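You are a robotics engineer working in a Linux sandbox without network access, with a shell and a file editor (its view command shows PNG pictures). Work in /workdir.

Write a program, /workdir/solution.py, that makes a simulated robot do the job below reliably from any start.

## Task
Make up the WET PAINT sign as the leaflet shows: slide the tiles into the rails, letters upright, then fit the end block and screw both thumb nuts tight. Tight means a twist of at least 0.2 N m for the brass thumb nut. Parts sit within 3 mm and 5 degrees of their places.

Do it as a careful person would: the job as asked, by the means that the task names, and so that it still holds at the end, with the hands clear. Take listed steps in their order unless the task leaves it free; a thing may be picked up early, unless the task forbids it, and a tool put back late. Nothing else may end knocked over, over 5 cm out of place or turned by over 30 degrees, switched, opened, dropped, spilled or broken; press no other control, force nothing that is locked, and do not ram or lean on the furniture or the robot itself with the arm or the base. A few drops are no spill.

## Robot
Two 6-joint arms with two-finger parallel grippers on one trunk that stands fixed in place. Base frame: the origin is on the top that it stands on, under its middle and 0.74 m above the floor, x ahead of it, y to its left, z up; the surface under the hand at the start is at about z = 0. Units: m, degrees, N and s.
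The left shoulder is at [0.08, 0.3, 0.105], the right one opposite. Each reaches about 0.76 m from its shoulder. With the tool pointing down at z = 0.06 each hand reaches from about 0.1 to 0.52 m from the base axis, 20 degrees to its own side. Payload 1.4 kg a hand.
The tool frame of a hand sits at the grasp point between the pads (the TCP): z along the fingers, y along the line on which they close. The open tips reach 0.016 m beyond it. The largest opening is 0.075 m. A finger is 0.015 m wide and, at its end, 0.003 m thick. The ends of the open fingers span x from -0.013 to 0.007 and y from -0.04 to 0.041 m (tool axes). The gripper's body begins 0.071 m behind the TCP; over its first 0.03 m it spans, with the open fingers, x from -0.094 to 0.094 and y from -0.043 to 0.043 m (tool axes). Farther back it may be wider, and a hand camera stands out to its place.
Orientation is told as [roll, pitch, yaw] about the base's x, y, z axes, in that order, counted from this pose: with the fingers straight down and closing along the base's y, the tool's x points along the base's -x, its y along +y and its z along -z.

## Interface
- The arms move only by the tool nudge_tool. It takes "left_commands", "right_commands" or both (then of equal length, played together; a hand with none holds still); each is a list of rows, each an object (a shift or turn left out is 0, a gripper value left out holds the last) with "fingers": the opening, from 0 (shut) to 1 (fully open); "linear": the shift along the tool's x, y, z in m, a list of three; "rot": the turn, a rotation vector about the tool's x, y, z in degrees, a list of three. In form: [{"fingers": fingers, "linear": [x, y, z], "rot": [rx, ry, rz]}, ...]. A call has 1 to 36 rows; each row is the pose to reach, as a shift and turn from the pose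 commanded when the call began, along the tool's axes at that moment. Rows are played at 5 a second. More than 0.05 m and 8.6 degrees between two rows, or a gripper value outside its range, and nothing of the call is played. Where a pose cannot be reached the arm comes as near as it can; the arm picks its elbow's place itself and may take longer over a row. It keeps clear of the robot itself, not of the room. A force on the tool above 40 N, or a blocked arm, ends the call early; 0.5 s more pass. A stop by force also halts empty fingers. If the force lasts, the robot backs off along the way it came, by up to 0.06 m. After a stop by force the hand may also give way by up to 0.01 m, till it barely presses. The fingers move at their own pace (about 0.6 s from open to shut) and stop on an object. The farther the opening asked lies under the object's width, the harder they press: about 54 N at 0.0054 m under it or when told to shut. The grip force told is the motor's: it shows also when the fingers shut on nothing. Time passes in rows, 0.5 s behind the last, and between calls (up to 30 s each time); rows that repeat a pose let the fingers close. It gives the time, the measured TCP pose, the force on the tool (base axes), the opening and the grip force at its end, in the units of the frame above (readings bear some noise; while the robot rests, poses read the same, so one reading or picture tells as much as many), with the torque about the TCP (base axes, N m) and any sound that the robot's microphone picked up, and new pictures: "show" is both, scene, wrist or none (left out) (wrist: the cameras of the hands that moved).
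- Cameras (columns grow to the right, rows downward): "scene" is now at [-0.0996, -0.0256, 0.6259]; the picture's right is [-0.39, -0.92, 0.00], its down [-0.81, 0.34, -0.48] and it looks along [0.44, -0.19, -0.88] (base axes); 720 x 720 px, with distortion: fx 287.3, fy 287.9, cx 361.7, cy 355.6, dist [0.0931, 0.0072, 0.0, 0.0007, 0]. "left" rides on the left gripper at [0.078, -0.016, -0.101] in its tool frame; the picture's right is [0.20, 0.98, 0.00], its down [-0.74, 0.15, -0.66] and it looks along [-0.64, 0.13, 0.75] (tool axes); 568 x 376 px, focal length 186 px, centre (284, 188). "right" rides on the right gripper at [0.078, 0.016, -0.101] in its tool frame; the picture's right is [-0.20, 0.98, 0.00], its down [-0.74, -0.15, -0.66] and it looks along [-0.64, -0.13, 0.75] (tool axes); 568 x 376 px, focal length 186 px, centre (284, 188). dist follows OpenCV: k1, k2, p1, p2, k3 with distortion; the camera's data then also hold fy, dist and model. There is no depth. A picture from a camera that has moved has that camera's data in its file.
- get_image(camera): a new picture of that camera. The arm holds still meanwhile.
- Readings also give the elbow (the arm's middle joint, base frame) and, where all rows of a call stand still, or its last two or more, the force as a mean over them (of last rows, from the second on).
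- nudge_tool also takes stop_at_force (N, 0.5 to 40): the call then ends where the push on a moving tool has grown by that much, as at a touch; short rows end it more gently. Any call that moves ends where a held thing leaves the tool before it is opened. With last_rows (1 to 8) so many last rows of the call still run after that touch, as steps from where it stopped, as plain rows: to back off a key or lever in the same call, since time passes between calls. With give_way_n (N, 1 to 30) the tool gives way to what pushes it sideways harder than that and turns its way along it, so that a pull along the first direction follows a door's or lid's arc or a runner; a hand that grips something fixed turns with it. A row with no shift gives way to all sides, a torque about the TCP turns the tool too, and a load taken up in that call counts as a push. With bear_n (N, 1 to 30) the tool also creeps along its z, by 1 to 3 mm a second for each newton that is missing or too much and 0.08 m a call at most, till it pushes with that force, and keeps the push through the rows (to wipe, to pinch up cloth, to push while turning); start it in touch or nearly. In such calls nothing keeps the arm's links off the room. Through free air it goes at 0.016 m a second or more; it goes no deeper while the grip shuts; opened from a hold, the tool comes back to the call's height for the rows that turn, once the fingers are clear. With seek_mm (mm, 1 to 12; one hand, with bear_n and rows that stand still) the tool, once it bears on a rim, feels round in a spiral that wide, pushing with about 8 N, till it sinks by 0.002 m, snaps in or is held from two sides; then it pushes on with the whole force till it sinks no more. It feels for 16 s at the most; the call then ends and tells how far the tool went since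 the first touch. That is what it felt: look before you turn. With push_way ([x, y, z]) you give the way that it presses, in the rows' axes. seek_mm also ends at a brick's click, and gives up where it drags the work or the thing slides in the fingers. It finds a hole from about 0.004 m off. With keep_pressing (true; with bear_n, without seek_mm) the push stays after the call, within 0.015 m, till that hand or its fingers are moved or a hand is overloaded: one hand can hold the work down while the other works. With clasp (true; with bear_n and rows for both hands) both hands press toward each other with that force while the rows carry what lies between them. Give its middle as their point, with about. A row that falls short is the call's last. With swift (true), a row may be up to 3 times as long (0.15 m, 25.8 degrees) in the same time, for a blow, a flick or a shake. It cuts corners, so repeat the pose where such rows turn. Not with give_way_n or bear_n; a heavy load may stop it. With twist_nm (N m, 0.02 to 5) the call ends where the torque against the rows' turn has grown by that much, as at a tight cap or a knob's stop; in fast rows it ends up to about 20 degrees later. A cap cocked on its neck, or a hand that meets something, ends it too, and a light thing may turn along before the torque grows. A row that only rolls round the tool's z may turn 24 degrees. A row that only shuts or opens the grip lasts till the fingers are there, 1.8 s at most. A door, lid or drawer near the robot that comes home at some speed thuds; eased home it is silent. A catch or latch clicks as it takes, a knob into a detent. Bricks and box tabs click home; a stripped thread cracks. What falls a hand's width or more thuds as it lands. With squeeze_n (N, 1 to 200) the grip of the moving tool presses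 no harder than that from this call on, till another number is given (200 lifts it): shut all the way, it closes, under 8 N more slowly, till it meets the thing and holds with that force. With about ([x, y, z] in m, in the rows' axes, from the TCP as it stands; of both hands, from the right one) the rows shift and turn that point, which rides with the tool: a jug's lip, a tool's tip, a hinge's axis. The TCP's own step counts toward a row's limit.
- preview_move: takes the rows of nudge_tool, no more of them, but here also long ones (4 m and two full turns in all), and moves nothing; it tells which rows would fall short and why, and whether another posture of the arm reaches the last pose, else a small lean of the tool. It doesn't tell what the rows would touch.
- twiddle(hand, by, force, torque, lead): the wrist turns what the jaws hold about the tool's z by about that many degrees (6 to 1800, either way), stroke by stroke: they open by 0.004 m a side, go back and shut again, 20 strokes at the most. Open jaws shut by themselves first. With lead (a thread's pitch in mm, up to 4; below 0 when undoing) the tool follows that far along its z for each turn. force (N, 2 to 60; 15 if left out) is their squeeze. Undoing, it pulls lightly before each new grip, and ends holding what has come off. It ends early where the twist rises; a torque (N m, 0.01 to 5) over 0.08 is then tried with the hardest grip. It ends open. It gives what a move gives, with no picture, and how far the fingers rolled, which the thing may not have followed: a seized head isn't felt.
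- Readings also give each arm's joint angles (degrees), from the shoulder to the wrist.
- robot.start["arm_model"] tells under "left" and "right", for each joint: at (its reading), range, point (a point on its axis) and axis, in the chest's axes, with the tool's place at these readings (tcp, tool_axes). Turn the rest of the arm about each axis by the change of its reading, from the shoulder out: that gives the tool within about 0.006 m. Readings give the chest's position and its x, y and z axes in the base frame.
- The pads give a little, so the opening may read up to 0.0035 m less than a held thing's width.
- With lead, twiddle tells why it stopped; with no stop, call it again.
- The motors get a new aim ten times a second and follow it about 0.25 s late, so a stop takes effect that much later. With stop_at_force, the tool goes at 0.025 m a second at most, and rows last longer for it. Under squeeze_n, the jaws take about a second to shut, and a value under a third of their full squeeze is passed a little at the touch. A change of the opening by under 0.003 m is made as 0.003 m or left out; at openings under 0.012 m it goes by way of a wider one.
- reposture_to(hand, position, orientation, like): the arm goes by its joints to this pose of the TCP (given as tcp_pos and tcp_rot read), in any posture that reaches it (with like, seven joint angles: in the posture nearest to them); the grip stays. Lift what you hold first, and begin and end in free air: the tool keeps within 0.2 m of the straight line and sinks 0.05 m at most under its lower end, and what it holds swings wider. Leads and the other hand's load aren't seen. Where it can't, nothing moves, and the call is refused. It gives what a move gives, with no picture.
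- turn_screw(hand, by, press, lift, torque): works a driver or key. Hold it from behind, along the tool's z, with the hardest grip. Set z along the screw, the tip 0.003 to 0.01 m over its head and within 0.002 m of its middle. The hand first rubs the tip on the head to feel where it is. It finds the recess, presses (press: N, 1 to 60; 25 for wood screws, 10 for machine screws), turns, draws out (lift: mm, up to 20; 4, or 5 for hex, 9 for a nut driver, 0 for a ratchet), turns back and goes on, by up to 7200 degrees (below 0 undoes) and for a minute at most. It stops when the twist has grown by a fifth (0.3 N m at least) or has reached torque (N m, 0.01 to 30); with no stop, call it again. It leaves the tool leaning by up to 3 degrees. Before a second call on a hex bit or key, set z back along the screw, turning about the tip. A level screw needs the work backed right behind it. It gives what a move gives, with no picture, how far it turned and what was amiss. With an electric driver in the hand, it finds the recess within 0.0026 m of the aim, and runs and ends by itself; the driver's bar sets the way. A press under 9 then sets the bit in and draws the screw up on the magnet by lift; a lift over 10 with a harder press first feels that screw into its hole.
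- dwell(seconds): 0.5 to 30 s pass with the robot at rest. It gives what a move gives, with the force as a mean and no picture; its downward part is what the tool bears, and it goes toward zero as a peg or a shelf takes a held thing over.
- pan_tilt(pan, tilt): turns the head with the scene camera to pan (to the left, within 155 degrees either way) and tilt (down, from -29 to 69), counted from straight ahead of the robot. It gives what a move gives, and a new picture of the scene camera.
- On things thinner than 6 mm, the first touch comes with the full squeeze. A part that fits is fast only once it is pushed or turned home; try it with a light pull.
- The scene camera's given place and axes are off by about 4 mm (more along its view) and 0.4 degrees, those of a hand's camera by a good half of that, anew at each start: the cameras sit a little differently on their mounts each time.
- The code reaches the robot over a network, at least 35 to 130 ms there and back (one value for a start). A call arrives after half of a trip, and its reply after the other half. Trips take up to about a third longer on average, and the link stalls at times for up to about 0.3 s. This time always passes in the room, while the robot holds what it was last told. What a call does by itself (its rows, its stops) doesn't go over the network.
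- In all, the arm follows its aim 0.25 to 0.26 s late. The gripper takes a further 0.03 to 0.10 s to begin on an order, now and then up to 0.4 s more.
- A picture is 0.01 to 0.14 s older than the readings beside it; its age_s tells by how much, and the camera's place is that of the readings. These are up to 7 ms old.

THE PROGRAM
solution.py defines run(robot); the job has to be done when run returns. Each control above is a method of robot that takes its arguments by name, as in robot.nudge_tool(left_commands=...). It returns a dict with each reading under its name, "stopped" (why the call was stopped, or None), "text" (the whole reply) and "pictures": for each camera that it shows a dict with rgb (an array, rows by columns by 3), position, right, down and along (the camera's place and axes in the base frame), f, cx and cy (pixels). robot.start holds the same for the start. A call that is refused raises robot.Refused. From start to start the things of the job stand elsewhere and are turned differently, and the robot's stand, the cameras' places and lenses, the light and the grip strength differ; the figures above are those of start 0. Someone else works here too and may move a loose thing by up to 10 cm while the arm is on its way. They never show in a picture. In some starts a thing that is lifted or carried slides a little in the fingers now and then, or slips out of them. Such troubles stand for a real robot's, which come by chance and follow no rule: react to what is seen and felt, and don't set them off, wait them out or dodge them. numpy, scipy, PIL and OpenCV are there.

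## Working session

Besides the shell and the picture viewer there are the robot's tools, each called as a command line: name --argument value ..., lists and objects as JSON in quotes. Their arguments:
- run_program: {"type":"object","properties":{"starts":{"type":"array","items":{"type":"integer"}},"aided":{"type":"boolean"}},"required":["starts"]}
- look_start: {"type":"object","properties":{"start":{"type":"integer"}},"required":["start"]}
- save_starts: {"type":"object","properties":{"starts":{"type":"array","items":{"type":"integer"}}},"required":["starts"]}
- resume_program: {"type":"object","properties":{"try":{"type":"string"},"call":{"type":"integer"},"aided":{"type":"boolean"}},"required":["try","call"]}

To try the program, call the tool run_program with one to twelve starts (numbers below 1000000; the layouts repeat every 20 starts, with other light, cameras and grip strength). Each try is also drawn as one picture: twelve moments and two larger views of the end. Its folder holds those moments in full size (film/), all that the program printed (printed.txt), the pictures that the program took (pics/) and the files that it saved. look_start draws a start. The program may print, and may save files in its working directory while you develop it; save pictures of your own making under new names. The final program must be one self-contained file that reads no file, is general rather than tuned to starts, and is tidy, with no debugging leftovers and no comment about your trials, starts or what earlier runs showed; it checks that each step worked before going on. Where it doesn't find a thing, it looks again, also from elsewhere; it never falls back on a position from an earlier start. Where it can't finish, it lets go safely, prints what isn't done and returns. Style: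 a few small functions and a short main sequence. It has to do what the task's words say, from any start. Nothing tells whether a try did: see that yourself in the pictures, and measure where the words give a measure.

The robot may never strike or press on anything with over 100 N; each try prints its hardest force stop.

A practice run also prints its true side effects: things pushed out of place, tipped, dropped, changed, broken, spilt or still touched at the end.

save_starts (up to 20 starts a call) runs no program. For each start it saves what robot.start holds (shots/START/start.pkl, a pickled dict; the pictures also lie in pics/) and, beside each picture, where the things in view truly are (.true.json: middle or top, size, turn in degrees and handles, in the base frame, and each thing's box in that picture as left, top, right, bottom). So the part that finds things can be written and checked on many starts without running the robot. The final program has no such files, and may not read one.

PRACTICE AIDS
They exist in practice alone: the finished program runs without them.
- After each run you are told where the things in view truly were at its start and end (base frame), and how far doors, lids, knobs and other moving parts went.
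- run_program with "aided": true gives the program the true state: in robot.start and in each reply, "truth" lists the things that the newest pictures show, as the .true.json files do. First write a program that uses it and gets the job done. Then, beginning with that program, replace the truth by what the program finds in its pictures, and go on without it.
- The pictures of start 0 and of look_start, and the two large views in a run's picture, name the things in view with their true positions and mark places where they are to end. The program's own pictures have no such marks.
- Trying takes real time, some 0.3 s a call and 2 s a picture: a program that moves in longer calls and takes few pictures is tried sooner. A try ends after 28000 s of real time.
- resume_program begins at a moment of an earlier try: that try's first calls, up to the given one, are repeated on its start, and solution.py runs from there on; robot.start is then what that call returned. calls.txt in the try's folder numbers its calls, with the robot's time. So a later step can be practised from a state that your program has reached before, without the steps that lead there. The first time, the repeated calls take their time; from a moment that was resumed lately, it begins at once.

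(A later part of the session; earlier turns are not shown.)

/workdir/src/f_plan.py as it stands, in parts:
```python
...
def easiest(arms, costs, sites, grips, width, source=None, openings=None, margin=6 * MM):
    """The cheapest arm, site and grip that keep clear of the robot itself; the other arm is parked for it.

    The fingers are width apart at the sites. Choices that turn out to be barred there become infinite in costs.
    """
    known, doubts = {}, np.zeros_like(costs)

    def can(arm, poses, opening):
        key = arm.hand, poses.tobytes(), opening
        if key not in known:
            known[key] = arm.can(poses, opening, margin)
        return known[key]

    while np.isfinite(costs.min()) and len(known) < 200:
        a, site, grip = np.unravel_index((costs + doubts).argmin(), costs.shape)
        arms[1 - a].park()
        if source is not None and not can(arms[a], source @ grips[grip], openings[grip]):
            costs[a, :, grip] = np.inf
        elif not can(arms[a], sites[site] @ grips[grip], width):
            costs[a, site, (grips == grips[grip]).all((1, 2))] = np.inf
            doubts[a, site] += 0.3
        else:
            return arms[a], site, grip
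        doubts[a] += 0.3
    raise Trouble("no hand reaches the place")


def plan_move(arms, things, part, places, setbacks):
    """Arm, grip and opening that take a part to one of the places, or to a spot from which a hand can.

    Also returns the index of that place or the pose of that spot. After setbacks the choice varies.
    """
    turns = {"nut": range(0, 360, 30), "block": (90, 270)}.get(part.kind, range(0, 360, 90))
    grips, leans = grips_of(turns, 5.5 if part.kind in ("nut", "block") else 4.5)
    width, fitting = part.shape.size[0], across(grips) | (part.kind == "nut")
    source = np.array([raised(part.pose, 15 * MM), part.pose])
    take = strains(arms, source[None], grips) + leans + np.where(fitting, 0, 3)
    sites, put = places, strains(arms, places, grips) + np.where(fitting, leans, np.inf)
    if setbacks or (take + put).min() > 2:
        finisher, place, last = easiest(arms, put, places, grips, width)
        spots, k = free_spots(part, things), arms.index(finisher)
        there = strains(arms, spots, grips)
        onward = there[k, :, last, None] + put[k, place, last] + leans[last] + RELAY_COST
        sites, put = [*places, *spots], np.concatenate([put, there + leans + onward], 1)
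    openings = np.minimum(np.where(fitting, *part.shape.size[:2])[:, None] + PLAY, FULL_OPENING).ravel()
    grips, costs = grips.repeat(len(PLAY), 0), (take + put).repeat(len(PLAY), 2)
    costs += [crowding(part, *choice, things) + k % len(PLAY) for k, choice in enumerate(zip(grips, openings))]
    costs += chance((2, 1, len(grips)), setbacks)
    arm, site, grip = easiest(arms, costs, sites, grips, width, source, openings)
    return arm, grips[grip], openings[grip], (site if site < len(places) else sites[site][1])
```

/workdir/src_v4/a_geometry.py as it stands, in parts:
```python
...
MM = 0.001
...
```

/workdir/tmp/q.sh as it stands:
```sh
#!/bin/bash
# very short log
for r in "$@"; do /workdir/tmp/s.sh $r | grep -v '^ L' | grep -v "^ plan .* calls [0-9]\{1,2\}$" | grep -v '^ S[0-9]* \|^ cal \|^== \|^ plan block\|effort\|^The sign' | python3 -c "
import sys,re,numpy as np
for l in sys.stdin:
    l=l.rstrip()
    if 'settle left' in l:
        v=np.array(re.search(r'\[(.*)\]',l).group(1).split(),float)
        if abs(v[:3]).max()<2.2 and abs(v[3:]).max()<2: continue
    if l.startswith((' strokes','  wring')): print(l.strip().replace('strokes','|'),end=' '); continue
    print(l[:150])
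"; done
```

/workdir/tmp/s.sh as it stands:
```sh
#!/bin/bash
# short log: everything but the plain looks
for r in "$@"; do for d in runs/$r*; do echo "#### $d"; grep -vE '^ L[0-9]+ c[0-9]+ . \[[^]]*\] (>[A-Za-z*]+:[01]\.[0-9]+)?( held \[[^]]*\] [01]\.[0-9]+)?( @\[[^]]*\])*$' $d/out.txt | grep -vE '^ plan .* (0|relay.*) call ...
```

run_program --starts '[140,157,156,163,144]'

```text
start 140: the program ran to its end; ended at 1422 s after 762 calls; force stops 0; side effects: none; picture: runs/036_start140/film.png
truly, at the start (base frame, m): railed sign board middle [0.305, -0.224, 0.019], turned 41.0 degrees; diamond tile middle [0.434, 0.081, 0.011], turned -88.0 degrees; letter w tile middle [0.465, -0.526, 0.011], turned -97.0 degrees; letter e tile middle [0.345, 0.169, 0.011], turned -88.0 degrees; letter t tile middle [0.262, 0.076, 0.011], turned -88.0 degrees; diamond tile middle [0.371, -0.59, 0.011], turned -97.0 degrees; letter p tile middle [0.259, 0.166, 0.011], turned -88.0 degrees; letter a tile middle [0.457, -0.6, 0.011], turned -97.0 degrees; letter i tile middle [0.431, 0.171, 0.011], turned -88.0 degrees; letter n tile middle [0.348, 0.079, 0.011], turned -88.0 degrees; letter t tile middle [0.38, -0.516, 0.011], turned -97.0 degrees; end block middle [0.392, -0.67, 0.01], turned -97.0 degrees; brass thumb nut middle [0.106, -0.461, 0.007], turned -152.0 degrees; brass thumb nut middle [0.257, -0.564, 0.011], turned -47.0 degrees; tile tray middle [0.346, 0.124, 0.007], turned -88.0 degrees; end block tray middle [0.371, -0.593, 0.007], turned -97.0 degrees
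truly, at the end (base frame, m): railed sign board middle [0.305, -0.224, 0.019], turned 40.0 degrees; diamond tile middle [0.214, -0.254, 0.021], turned 40.0 degrees; letter w tile middle [0.247, -0.226, 0.021], turned 40.0 degrees; letter e tile middle [0.28, -0.197, 0.021], turned 40.0 degrees; letter t tile middle [0.314, -0.168, 0.021], turned 40.0 degrees; diamond tile middle [0.347, -0.14, 0.021], turned 40.0 degrees; letter p tile middle [0.26, -0.309, 0.021], turned 40.0 degrees; letter a tile middle [0.294, -0.281, 0.021], turned 40.0 degrees; letter i tile middle [0.327, -0.252, 0.021], turned 40.0 degrees; letter n tile middle [0.361, -0.224, 0.021], turned 40.0 degrees; letter t tile middle [0.395, -0.195, 0.021], turned 40.0 degrees; end block middle [0.409, -0.136, 0.02], turned -140.0 degrees; brass thumb nut middle [0.457, -0.192, 0.033], turned 126.0 degrees; brass thumb nut middle [0.361, -0.079, 0.033], turned -68.0 degrees; end block tray middle [0.371, -0.593, 0.007], turned -97.0 degrees; orange t-shirt middle [0.297, -0.84, 0.035], its own corners (two of the hem, then the upper outer ends) [[0.216, -0.835, 0.002], [0.292, -0.817, 0.001], [0.313, -0.938, 0.001], [0.236, -0.767, 0.003]], the middle of its top edge [0.389, -0.893, 0.002], 17% lying open

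start 157: the program ran to its end; ended at 1587 s after 816 calls; force stops 0; side effects: none; picture: runs/036_start157/film.png
truly, at the start (base frame, m): railed sign board middle [0.274, -0.051, 0.019], turned 178.0 degrees; diamond tile middle [0.42, 0.307, 0.011], turned -85.0 degrees; letter w tile middle [0.45, -0.296, 0.011], turned -86.0 degrees; letter e tile middle [0.326, 0.389, 0.011], turned -85.0 degrees; letter t tile middle [0.249, 0.291, 0.011], turned -85.0 degrees; diamond tile middle [0.369, -0.377, 0.011], turned -86.0 degrees; letter p tile middle [0.24, 0.381, 0.011], turned -85.0 degrees; letter a tile middle [0.455, -0.371, 0.011], turned -86.0 degrees; letter i tile middle [0.412, 0.397, 0.011], turned -85.0 degrees; letter n tile middle [0.335, 0.299, 0.011], turned -85.0 degrees; letter t tile middle [0.364, -0.302, 0.011], turned -86.0 degrees; end block middle [0.404, -0.452, 0.01], turned -86.0 degrees; brass thumb nut middle [0.147, -0.241, 0.007], turned -101.0 degrees; brass thumb nut middle [0.217, -0.225, 0.007], turned 91.0 degrees; tile tray middle [0.33, 0.344, 0.007], turned -85.0 degrees; end block tray middle [0.369, -0.38, 0.007], turned -86.0 degrees
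truly, at the end (base frame, m): railed sign board middle [0.273, -0.05, 0.019], turned 178.0 degrees; diamond tile middle [0.185, -0.082, 0.021], turned 178.0 degrees; letter w tile middle [0.317, -0.087, 0.021], turned 178.0 degrees; letter e tile middle [0.273, -0.086, 0.021], turned 178.0 degrees; letter t tile middle [0.187, -0.01, 0.021], turned 178.0 degrees; diamond tile middle [0.361, -0.089, 0.021], turned 178.0 degrees; letter p tile middle [0.363, -0.017, 0.021], turned 178.0 degrees; letter a tile middle [0.319, -0.016, 0.021], turned 178.0 degrees; letter i tile middle [0.275, -0.014, 0.021], turned 178.0 degrees; letter n tile middle [0.231, -0.012, 0.021], turned 178.0 degrees; letter t tile middle [0.229, -0.084, 0.021], turned 178.0 degrees; end block middle [0.136, -0.044, 0.02], turned -2.0 degrees; brass thumb nut middle [0.134, -0.118, 0.033], turned -103.0 degrees; brass thumb nut middle [0.139, 0.03, 0.033], turned 29.0 degrees; orange t-shirt middle [0.297, -0.64, 0.035], its own corners (two of the hem, then the upper outer ends) [[0.216, -0.635, 0.002], [0.292, -0.617, 0.001], [0.313, -0.738, 0.001], [0.236, -0.567, 0.003]], the middle of its top edge [0.389, -0.693, 0.002], 17% lying open; tile tray middle [0.33, 0.344, 0.007], turned -85.0 degrees

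start 156: the program ran to its end; ended at 2036 s after 1079 calls; force stops 0; side effects: none; picture: runs/036_start156/film.png
truly, at the start (base frame, m): railed sign board middle [0.254, 0.107, 0.019], turned 6.0 degrees; diamond tile middle [0.395, 0.39, 0.011], turned -98.0 degrees; letter w tile middle [0.408, -0.219, 0.011], turned -91.0 degrees; letter e tile middle [0.322, 0.491, 0.011], turned -98.0 degrees; diamond tile middle [0.321, -0.293, 0.011], turned -91.0 degrees; letter p tile middle [0.236, 0.502, 0.011], turned -98.0 degrees; letter a tile middle [0.407, -0.294, 0.011], turned -91.0 degrees; letter i tile middle [0.407, 0.479, 0.011], turned -98.0 degrees; letter n tile middle [0.31, 0.402, 0.011], turned -98.0 degrees; letter t tile middle [0.322, -0.218, 0.011], turned -91.0 degrees; end block middle [0.35, -0.37, 0.01], turned -91.0 degrees; brass thumb nut middle [0.256, -0.228, 0.011], turned 74.0 degrees; brass thumb nut middle [0.096, -0.106, 0.007], turned -44.0 degrees; end block tray middle [0.321, -0.296, 0.007], turned -91.0 degrees; tile tray middle [0.316, 0.446, 0.007], turned -98.0 degrees; orange t-shirt middle [0.297, -0.54, 0.035], its own corners (two of the hem, then the upper outer ends) [[0.216, -0.535, 0.002], [0.292, -0.517, 0.001], [0.313, -0.638, 0.001], [0.236, -0.467, 0.003]], the middle of its top edge [0.389, -0.593, 0.002], 17% lying open
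truly, at the end (base frame, m): railed sign board middle [0.256, 0.107, 0.019], turned 6.0 degrees; diamond tile middle [0.163, 0.134, 0.021], turned 6.0 degrees; letter w tile middle [0.207, 0.138, 0.021], turned 6.0 degrees; letter e tile middle [0.251, 0.143, 0.021], turned 6.0 degrees; letter t tile middle [0.295, 0.147, 0.021], turned 6.0 degrees; diamond tile middle [0.339, 0.151, 0.021], turned 6.0 degrees; letter p tile middle [0.171, 0.062, 0.021], turned 6.0 degrees; letter a tile middle [0.214, 0.067, 0.021], turned 6.0 degrees; letter i tile middle [0.258, 0.071, 0.021], turned 6.0 degrees; letter n tile middle [0.302, 0.075, 0.021], turned 6.0 degrees; letter t tile middle [0.346, 0.08, 0.021], turned 6.0 degrees; end block middle [0.391, 0.121, 0.02], turned 6.0 degrees; brass thumb nut middle [0.399, 0.047, 0.033], turned 53.0 degrees; brass thumb nut middle [0.384, 0.194, 0.033], turned -125.0 degrees; orange t-shirt middle [0.297, -0.54, 0.035], its own corners (two of the hem, then the upper outer ends) [[0.216, -0.535, 0.002], [0.292, -0.517, 0.001], [0.313, -0.638, 0.001], [0.236, -0.467, 0.003]], the middle of its top edge [0.389, -0.593, 0.002], 17% lying open; tile tray middle [0.316, 0.446, 0.007], turned -98.0 degrees

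start 163: the program ran to its end; ended at 1613 s after 1041 calls; force stops 0; side effects: none; picture: runs/036_start163/film.png
truly, at the start (base frame, m): railed sign board middle [0.3, 0.074, 0.019], turned -148.0 degrees; diamond tile middle [0.424, 0.416, 0.011], turned -88.0 degrees; letter w tile middle [0.46, -0.195, 0.011], turned -81.0 degrees; letter e tile middle [0.335, 0.503, 0.011], turned -88.0 degrees; letter t tile middle [0.252, 0.411, 0.011], turned -88.0 degrees; diamond tile middle [0.387, -0.282, 0.011], turned -81.0 degrees; letter p tile middle [0.249, 0.501, 0.011], turned -88.0 degrees; letter a tile middle [0.472, -0.269, 0.011], turned -81.0 degrees; letter i tile middle [0.421, 0.506, 0.011], turned -88.0 degrees; letter n tile middle [0.338, 0.413, 0.011], turned -88.0 degrees; letter t tile middle [0.375, -0.208, 0.011], turned -81.0 degrees; end block middle [0.428, -0.354, 0.01], turned -81.0 degrees; brass thumb nut middle [0.253, -0.116, 0.007], turned 81.0 degrees; brass thumb nut middle [0.069, -0.171, 0.007], turned -136.0 degrees; end block tray middle [0.387, -0.285, 0.007], turned -81.0 degrees; tile tray middle [0.336, 0.458, 0.007], turned -88.0 degrees
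truly, at the end (base frame, m): railed sign board middle [0.298, 0.077, 0.019], turned -150.0 degrees; diamond tile middle [0.241, 0.001, 0.021], turned -150.0 degrees; letter w tile middle [0.355, 0.069, 0.021], turned -150.0 degrees; letter e tile middle [0.317, 0.046, 0.021], turned -150.0 degrees; letter t tile middle [0.205, 0.064, 0.021], turned -150.0 degrees; diamond tile middle [0.393, 0.091, 0.021], turned -150.0 degrees; letter p tile middle [0.357, 0.153, 0.021], turned -150.0 degrees; letter a tile middle [0.319, 0.131, 0.021], turned -150.0 degrees; letter i tile middle [0.281, 0.109, 0.021], turned -150.0 degrees; letter n tile middle [0.243, 0.086, 0.021], turned -150.0 degrees; letter t tile middle [0.279, 0.024, 0.021], turned -150.0 degrees; end block middle [0.181, 0.009, 0.02], turned 30.0 degrees; brass thumb nut middle [0.218, -0.056, 0.033], turned 79.0 degrees; brass thumb nut middle [0.143, 0.072, 0.033], turned -136.0 degrees; orange t-shirt middle [0.297, -0.54, 0.035], its own corners (two of the hem, then the upper outer ends) [[0.216, -0.535, 0.002], [0.292, -0.517, 0.001], [0.313, -0.638, 0.001], [0.236, -0.467, 0.003]], the middle of its top edge [0.389, -0.593, 0.002], 17% lying open; tile tray middle [0.336, 0.458, 0.007], turned -88.0 degrees

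start 144: the program ran to its end; ended at 1885 s after 1073 calls; force stops 0; side effects: none; picture: runs/036_start144/film.png
truly, at the start (base frame, m): railed sign board middle [0.393, -0.105, 0.019], turned 87.0 degrees; diamond tile middle [0.418, 0.169, 0.011], turned -85.0 degrees; letter w tile middle [0.438, -0.38, 0.011], turned -89.0 degrees; letter e tile middle [0.325, 0.252, 0.011], turned -85.0 degrees; letter t tile middle [0.247, 0.155, 0.011], turned -85.0 degrees; diamond tile middle [0.354, -0.457, 0.011], turned -89.0 degrees; letter p tile middle [0.239, 0.244, 0.011], turned -85.0 degrees; letter a tile middle [0.44, -0.455, 0.011], turned -89.0 degrees; letter i tile middle [0.411, 0.259, 0.011], turned -85.0 degrees; letter n tile middle [0.333, 0.162, 0.011], turned -85.0 degrees; letter t tile middle [0.352, -0.382, 0.011], turned -89.0 degrees; end block middle [0.386, -0.533, 0.01], turned -89.0 degrees; brass thumb nut middle [0.247, -0.275, 0.007], turned -129.0 degrees; tile tray middle [0.329, 0.207, 0.007], turned -85.0 degrees; end block tray middle [0.354, -0.46, 0.007], turned -89.0 degrees; wet paint sign leaflet middle [0.623, -0.082, 0.133], turned -90.0 degrees
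truly, at the end (base frame, m): railed sign board middle [0.395, -0.106, 0.019], turned 86.0 degrees; diamond tile middle [0.353, -0.192, 0.021], turned 86.0 degrees; letter w tile middle [0.356, -0.148, 0.021], turned 86.0 degrees; letter e tile middle [0.359, -0.105, 0.021], turned 86.0 degrees; letter t tile middle [0.361, -0.061, 0.021], turned 86.0 degrees; diamond tile middle [0.364, -0.017, 0.021], turned 86.0 degrees; letter p tile middle [0.424, -0.197, 0.021], turned 86.0 degrees; letter a tile middle [0.428, -0.153, 0.021], turned 86.0 degrees; letter i tile middle [0.431, -0.109, 0.021], turned 86.0 degrees; letter n tile middle [0.433, -0.065, 0.021], turned 86.0 degrees; letter t tile middle [0.436, -0.021, 0.021], turned 86.0 degrees; end block middle [0.405, 0.03, 0.02], turned -94.0 degrees; brass thumb nut middle [0.33, 0.035, 0.033], turned -167.0 degrees; brass thumb nut middle [0.478, 0.025, 0.033], turned -84.0 degrees; orange t-shirt middle [0.297, -0.74, 0.035], its own corners (two of the hem, then the upper outer ends) [[0.216, -0.735, 0.002], [0.292, -0.717, 0.001], [0.313, -0.838, 0.001], [0.236, -0.667, 0.003]], the middle of its top edge [0.389, -0.793, 0.002], 17% lying open; end block tray middle [0.354, -0.46, 0.007], turned -89.0 degrees
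```

```bash
cd /workdir; ls runs/036_start140 | grep -v '^o[0-9]'; tmp/q.sh 036; rm -rf src_v5; cp -r src src_v5
```

```text
calls.pkl
calls.txt
film
film.png
out.txt
pics
printed.txt
solution.py
#### runs/036_start140
   settle left [-2.3 -0.7  0.2  0.1  0.2 -0.4] 4
| right lean 0 [  90. -108.] wring 0.44/0.07 wring 0.50/0.07 | right lean 0 [  75. -123.] wring 0.48/0.09 wring 0.47/0.09 END t=1422 calls 762 real 912
#### runs/036_start144
   settle left [-0.2 -3.2 -1.  -0.5  0.   0.1] 2
   settle left [-0.1 -2.9 -3.  -0.1  0.   0.1] 2
the end block: a part slipped out of the right hand
| left lean 0 [330. 132.] wring 0.46/0.08 wring 0.55/0.08 | left lean 24 [300. 180.] wring 0.41/0.05 wring 0.51/0.05    !! call 1063 ["left hand out of reach, : row 1 (row 1: the arm can't take that pose from this posture; short by 0.0 m and 3.0 degrees)"]
END t=1885 calls 1073 real 1188
#### runs/036_start156
tile 5 of *WET*: the * is not where it was
   !! call 457 ['stopped in row 6 (left hand): the held thing left the tool; the commanded pose is now the measured one']
tile 4 of PAINT: a part slipped out of the left hand
the end block: a part slipped out of the left hand
   settle left [-0.6  0.3 -4.3 -0.  -0.1 -0. ] 5
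| left lean 0 [  75. -123.] wring 0.42/0.08 wring 0.38/0.08 | left lean 0 [  45. -153.] wring 0.37/0.08 wring 0.27/0.08 wring 0.31/0.08 wring 0.28/0.08 wring 0.34/0.08 END t=2036 calls 1079 real 1253
#### runs/036_start157
tile 1 of *WET*: the * is not where it was
| right lean 8 [345. 147.] wring 0.33/0.07 wring 0.47/0.07 | left lean 8 [225.  27.] wring 0.42/0.08 wring 0.46/0.08 END t=1586 calls 816 real 1020
#### runs/036_start163
tile 5 of *WET*: the * has been moved
| right lean 0 [300. 102.] wring 0.46/0.09 wring 0.44/0.09  plan nut [  60. -180.    0.] right turn -120 lean 8 op 75 relay [ 260. -120.] -150 calls 282
| left lean 8 [180. -18.] wring 0.43/0.08 wring 0.47/0.08 END t=1613 calls 1041 real 1087
```

```bash
cd /workdir; grep -H "plan .*calls [0-9]\{2,3\}$" runs/03[1-6]*/out.txt | awk -F'calls' '$2>25' | cut -c1-160; for s in 144 156; do grep -B7 -A5 "slipped" runs/036_start$s/out.txt | cut -c1-230; done
```

```text
runs/031_start102/out.txt: plan nut [ 137. -313.    0.] right turn 120 lean 16 op 42 0 calls 103
runs/031_start102/out.txt: plan nut [ 132. -309.   -0.] right turn 120 lean 24 op 42 4 calls 236
runs/031_start102/out.txt: plan nut [ 132. -322.   -0.] right turn 120 lean 8 op 42 0 calls 67
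runs/031_start102/out.txt: plan nut [ 133. -334.   -0.] right turn 120 lean 8 op 42 0 calls 43
runs/031_start123/out.txt: plan nut [  65. -174.    0.] right turn -120 lean 8 op 75 relay [ 260. -120.] -120 calls 258
runs/033_start122/out.txt: plan nut [ 135. -312.    0.] right turn 120 lean 16 op 42 0 calls 102
runs/035_start127/out.txt: plan T [175. 279.   4.] left turn 90 lean 16 op 60 relay [200. 140.] 180 calls 53
runs/035_start127/out.txt: plan P [182. 370.   4.] left turn 90 lean 16 op 60 0 calls 31
runs/036_start163/out.txt: plan nut [  60. -180.    0.] right turn -120 lean 8 op 75 relay [ 260. -120.] -150 calls 282
 L90 c575 l [-0.1 -0.4 -0.5 -0.1  0.2  0. ] >board:0.92
   settle left [-0.1 -2.9 -3.  -0.1  0.   0.1] 2
 L91 c582 l [-0.7 -0.9  0.6 -0.  -0.2 -0.2] >T:1.00 @[ 87.3 -35.7  13.6   0.5]
== the end block t=907 call [582]
 plan block [ 395. -539.    4.] right turn 90 lean 16 op 56 1 calls 10
 L92 c594 r [-0.6 -0.8 -0.5  0.1 -0.1 -0. ] >block:0.74
 L93 c596 r [ 0.1 -0.2 -0.3  0.   0.  -0. ] >block:0.79
the end block: a part slipped out of the right hand
 S94 board[401, -112, 0]:0.97 tray:0.82 tray:0.76 nut[160, -353, 0]:0.71 nut[254, -282, 0]:0.71 block[392, -536, 4]:0.95
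 plan block [ 392. -536.    4.] right turn 90 lean 16 op 64 1 calls 6
 L95 c621 r [ 0.6  0.  -0.1  0.2 -0.1 -0. ] board:0.26 >block:0.90
 L96 c623 r [-0.4 -0.3  0.  -0.   0.  -0.1] >block:0.92
 L97 c633 r [-0.3 -0.6 -1.2  0.   0.2 -0. ] >board:1.00 held [ 0.5 -1.4 -0.4 -0.4  0.1  0.3] 0.63 @[ 131.1    3.2   49.4 -179.7] @[ 131.1    3.2   49.4 -179.7]
 L68 c434 l [ 1.   1.3  0.4  0.  -0.   0.2] >board:0.72 held [-0.1  0.3  0.1  0.1  0.2 -0. ] 1.00
 L69 c441 l [ 0.3 -0.6  0.2 -0.1 -0.2 -0. ] >I:0.99 @[ 78.8 -35.4  13.7   0. ]
== tile 4 of PAINT t=767 call [441]
 plan N [307. 400.   4.] left turn 90 lean 0 op 60 relay [320. -40.] 120 calls 5
 L70 c448 l [-0.4 -0.7  0.5  0.1  0.1 -0. ] >N:0.93
 L71 c450 l [ 0.1  0.3 -0.3 -0.  -0.   0. ] >N:0.95
   !! call 457 ['stopped in row 6 (left hand): the held thing left the tool; the commanded pose is now the measured one']
tile 4 of PAINT: a part slipped out of the left hand
 S72 board[252, 104, 0]:0.94 P:0.93 A:0.99 I:0.99 tray:0.93 tray:0.68 T:0.94 N:0.98 nut[94, -109, 0]:0.71 nut[254, -230, 4]:0.70 block[348, -373, 4]:0.97
 plan N [313. 392.   4.] left turn 90 lean 0 op 60 relay [320. -40.] 120 calls 6
 L73 c472 l [-0.1 -0.1  0.7  0.1 -0.1 -0. ] >N:0.96
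 L74 c474 l [ 0.3 -0.6 -0.5 -0.   0.1 -0.1] >N:0.95
 L75 c482 l [ 0.1  0.7  0.1  0.1 -0.2 -0.1] board:0.43 held [ 2.2 -2.6  0.5 -0.2 -1.6 -0.3] 0.96
--
 plan block [ 349. -376.    4.] right turn 90 lean 0 op 56 relay [340. -60.] -60 calls 10
 L91 c600 r [ 0.3  0.4 -0.   0.2  0.1  0.3] >block:0.76
 L92 c602 r [-0.2 -0.  -0.2 -0.  -0.1 -0.1] >block:0.71
 L93 c612 r [ 0.3  0.3 -0.7 -0.2  0.   0. ]  held [-0.  -1.   3.9 -0.3 -0.2  0.1] 0.97
 plan block [340. -59.   0.] left turn -90 lean 0 op 64 0 calls 8
 L94 c627 l [ 0.2  0.6 -0.6  0.1  0.2 -0. ] >block:0.86
 L95 c629 l [ 0.5  0.2  0.5 -0.1 -0.1  0.1] >block:0.82
the end block: a part slipped out of the left hand
 S96 board[252, 104, 0]:0.95 tray:0.82 tray:0.76 nut[94, -109, 0]:0.71 nut[254, -230, 4]:0.70 block[336, -55, 0]:1.00
 plan block [336. -55.  -0.] left turn -90 lean 0 op 64 0 calls 6
 L97 c654 l [-0.6  0.2  0.1 -0.  -0.1 -0.1] >block:0.86
 L98 c656 l [-0.6 -0.7  0.   0.  -0.  -0.1] >block:0.81
   settle left [-0.6  1.1 -1.3  0.2  0.1  0.1] 4
```

```bash
cd /workdir; cat tmp/c.py; python3 tmp/c.py 036_start144 597 606 | cut -c1-260; echo; python3 tmp/c.py 036_start156 630 640 | cut -c1-260; cat runs/036_start144/printed.txt | tail -5
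```

```text
import sys,pickle,glob,re,numpy as np
run=glob.glob(f'/workdir/runs/{sys.argv[1]}*')[0]; a,b=int(sys.argv[2]),int(sys.argv[3])
for n,k,t in pickle.load(open(run+'/calls.pkl','rb')):
    if a<=n<=b:
        h='left' if 'left_commands' in k else 'right'; rows=k[h+'_commands']
        g=lambda key:re.search(h+'.'+key+r': (.*)',t).group(1)
        print(n,h[0],len(rows),(np.array(rows[-1]['linear'])*1000).round(1),np.round(rows[-1]['rot'],1),rows[-1].get('fingers',''),'pos',(np.array(eval(g('tcp_pos')))*1000).round(1),g('tcp_rot'),'F',g('contact_force'),'T',g('wrist_torque'),g('grip_width'))
597 r 1 [0.7 0.1 2.6] [ 0.  0. -0.]  pos [ 383.9 -526.8   37.1] [2.1, -11.9, 3.4] F [-3.4, 2.3, 0.6] T [-0.07, 0.05, 0.02] 0.056
598 r 1 [-0.5  0.5  2.5] [-0.3 -0.2 -0. ]  pos [ 385.7 -525.9   34.9] [2.2, -12.5, 3.5] F [1.3, -1.0, 0.0] T [-0.01, 0.04, 0.0] 0.056
599 r 3 [ 3.1 -1.1  9.2] [0.3 0.2 0. ]  pos [ 384.7 -526.9   23.8] [2.4, -12.2, 3.3] F [-5.1, 3.9, -0.6] T [-0.01, 0.06, -0.03] 0.056
600 r 1 [0.1 0.6 1.2] [-0.   0.1 -0.1]  pos [ 385.3 -526.1   23.5] [2.4, -12.2, 3.5] F [-0.2, 0.9, 0.7] T [0.03, 0.01, -0.05] 0.056
601 r 1 [ 0.6 -0.1  0.8] [0.  0.1 0.1]  pos [ 384.7 -526.7   22.3] [2.4, -12.2, 3.4] F [2.2, -0.3, 1.7] T [0.05, 0.07, -0.04] 0.056
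602 r 1 [ 0.  0. -0.] [ 0. -0. -0.] 0.0 pos [ 384.9 -526.3   22.2] [2.3, -12.3, 3.5] F [0.6, -1.5, 1.5] T [0.05, 0.07, -0.03] 0.0481
603 r 2 [ -3.8   0.1 -16.4] [ 0.1 -0.3 -0.1]  pos [ 382.5 -525.3   31.5] [2.8, -11.6, 3.3] F [4.8, -3.4, -0.7] T [0.0, -0.01, -0.01] 0.0492
605 r 26 [-57.8 542.4  -0.6] [5.3 0.5 3.5]  pos [401.4  18.9  70.9] [-1.3, -11.1, -0.2] F [-3.5, -2.4, -0.9] T [0.0, 0.0, 0.04] 0.0
606 r 1 [0. 0. 0.] [ 0.  0. -0.] 0.10666666666666667 pos [401.2  19.   71. ] [-1.3, -11.2, -0.2] F [-1.3, -2.2, -0.5] T [0.05, 0.01, -0.04] 0.008

630 l 1 [-0.8 -0.3  3.5] [0.1 0.  0. ]  pos [337.9 -60.3  41.9] [1.8, 0.8, -149.1] F [-0.2, -0.1, 0.2] T [0.01, 0.01, 0.0] 0.0648
631 l 1 [-1.  -0.4  2.6] [0.2 0.2 0. ]  pos [335.7 -60.3  38.1] [1.6, 1.0, -149.2] F [-3.6, 7.0, -1.5] T [-0.08, 0.08, -0.09] 0.0648
632 l 2 [0.7 0.2 9.4] [-0.2 -0.2 -0. ]  pos [336.7 -61.2  29.1] [2.0, 0.9, -149.1] F [0.1, -0.4, 0.5] T [0.05, 0.05, 0.01] 0.0648
633 l 1 [ 0.2 -0.5  2.3] [0.3 0.1 0. ]  pos [335.6 -61.   26.3] [1.5, 1.0, -149.2] F [1.4, -2.6, 0.5] T [0.03, 0.02, -0.04] 0.0648
634 l 1 [ 0. -0.  0.] [ 0. -0. -0.] 0.0 pos [336.5 -60.7  25.8] [1.5, 1.0, -149.2] F [-0.1, 1.2, -0.9] T [-0.04, 0.02, -0.03] 0.0479
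635 l 2 [  0.1   0.6 -16.6] [-0.2 -0.   0. ]  pos [336.5 -58.8  34.7] [0.9, 0.9, -149.1] F [-3.0, 5.9, -3.0] T [-0.05, -0.06, 0.02] 0.0479
637 l 17 [ 137.3 -123.9  -32.4] [  0.5   0.5 -66. ]  pos [387.6 116.9  66.9] [0.9, 0.4, -83.7] F [6.3, -3.9, 1.2] T [0.02, 0.03, -0.04] 0.0
638 l 1 [-0.  0.  0.] [ 0. -0.  0.] 0.10666666666666667 pos [387.9 117.3  66.6] [0.8, 0.4, -83.4] F [1.2, -1.4, 0.3] T [-0.02, 0.02, -0.02] 0.008
639 l 3 [  1.1  -1.7 -19.3] [0.6 0.7 0.2]  pos [388.4 117.9  88.1] [0.6, 0.6, -83.4] F [-3.1, 1.4, -1.1] T [-0.02, -0.04, 0.07] 0.008
```

```bash
cd /workdir; python3 - <<'E'
p='src/f_plan.py'; s=open(p).read()
s=s.replace("len(known) < 200","len(known) < 400")
s=s.replace("arm, site, grip = easiest(arms, costs, sites, grips, width, source, openings)","arm, site, grip = easiest(arms, costs, sites, grips, width, source, openings, (6 - setbacks) * MM)")
open(p,'w').write(s)
E
grep -H -B2 "slipped" runs/0[23]*/out.txt | grep -v "^--" | cut -c1-190 | grep -v " plan "; ./mk.sh z_debug.py
```

```text
runs/031_start123/out.txt- L14 c58 r [ 0.   0.  -0.3  0.   0.   0. ] >W:0.99
runs/031_start123/out.txt-   !! call 65 ['stopped in row 7 (right hand): the held thing left the tool; the commanded pose is now the measured one']
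runs/031_start123/out.txt:tile 2 of *WET*: a part slipped out of the right hand
runs/035_start138/out.txt- L102 c658 r [-0.   0.5  0.1  0.  -0.   0.1] >nut:0.66
runs/035_start138/out.txt-   !! call 665 ['stopped in row 5 (right hand): the held thing left the tool; the commanded pose is now the measured one']
runs/035_start138/out.txt:a thumb nut: a part slipped out of the right hand
runs/036_start144/out.txt- L92 c594 r [-0.6 -0.8 -0.5  0.1 -0.1 -0. ] >block:0.74
runs/036_start144/out.txt- L93 c596 r [ 0.1 -0.2 -0.3  0.   0.  -0. ] >block:0.79
runs/036_start144/out.txt:the end block: a part slipped out of the right hand
runs/036_start156/out.txt- L71 c450 l [ 0.1  0.3 -0.3 -0.  -0.   0. ] >N:0.95
runs/036_start156/out.txt-   !! call 457 ['stopped in row 6 (left hand): the held thing left the tool; the commanded pose is now the measured one']
runs/036_start156/out.txt:tile 4 of PAINT: a part slipped out of the left hand
runs/036_start156/out.txt- L94 c627 l [ 0.2  0.6 -0.6  0.1  0.2 -0. ] >block:0.86
runs/036_start156/out.txt- L95 c629 l [ 0.5  0.2  0.5 -0.1 -0.1  0.1] >block:0.82
runs/036_start156/out.txt:the end block: a part slipped out of the left hand
1609 solution.py
```

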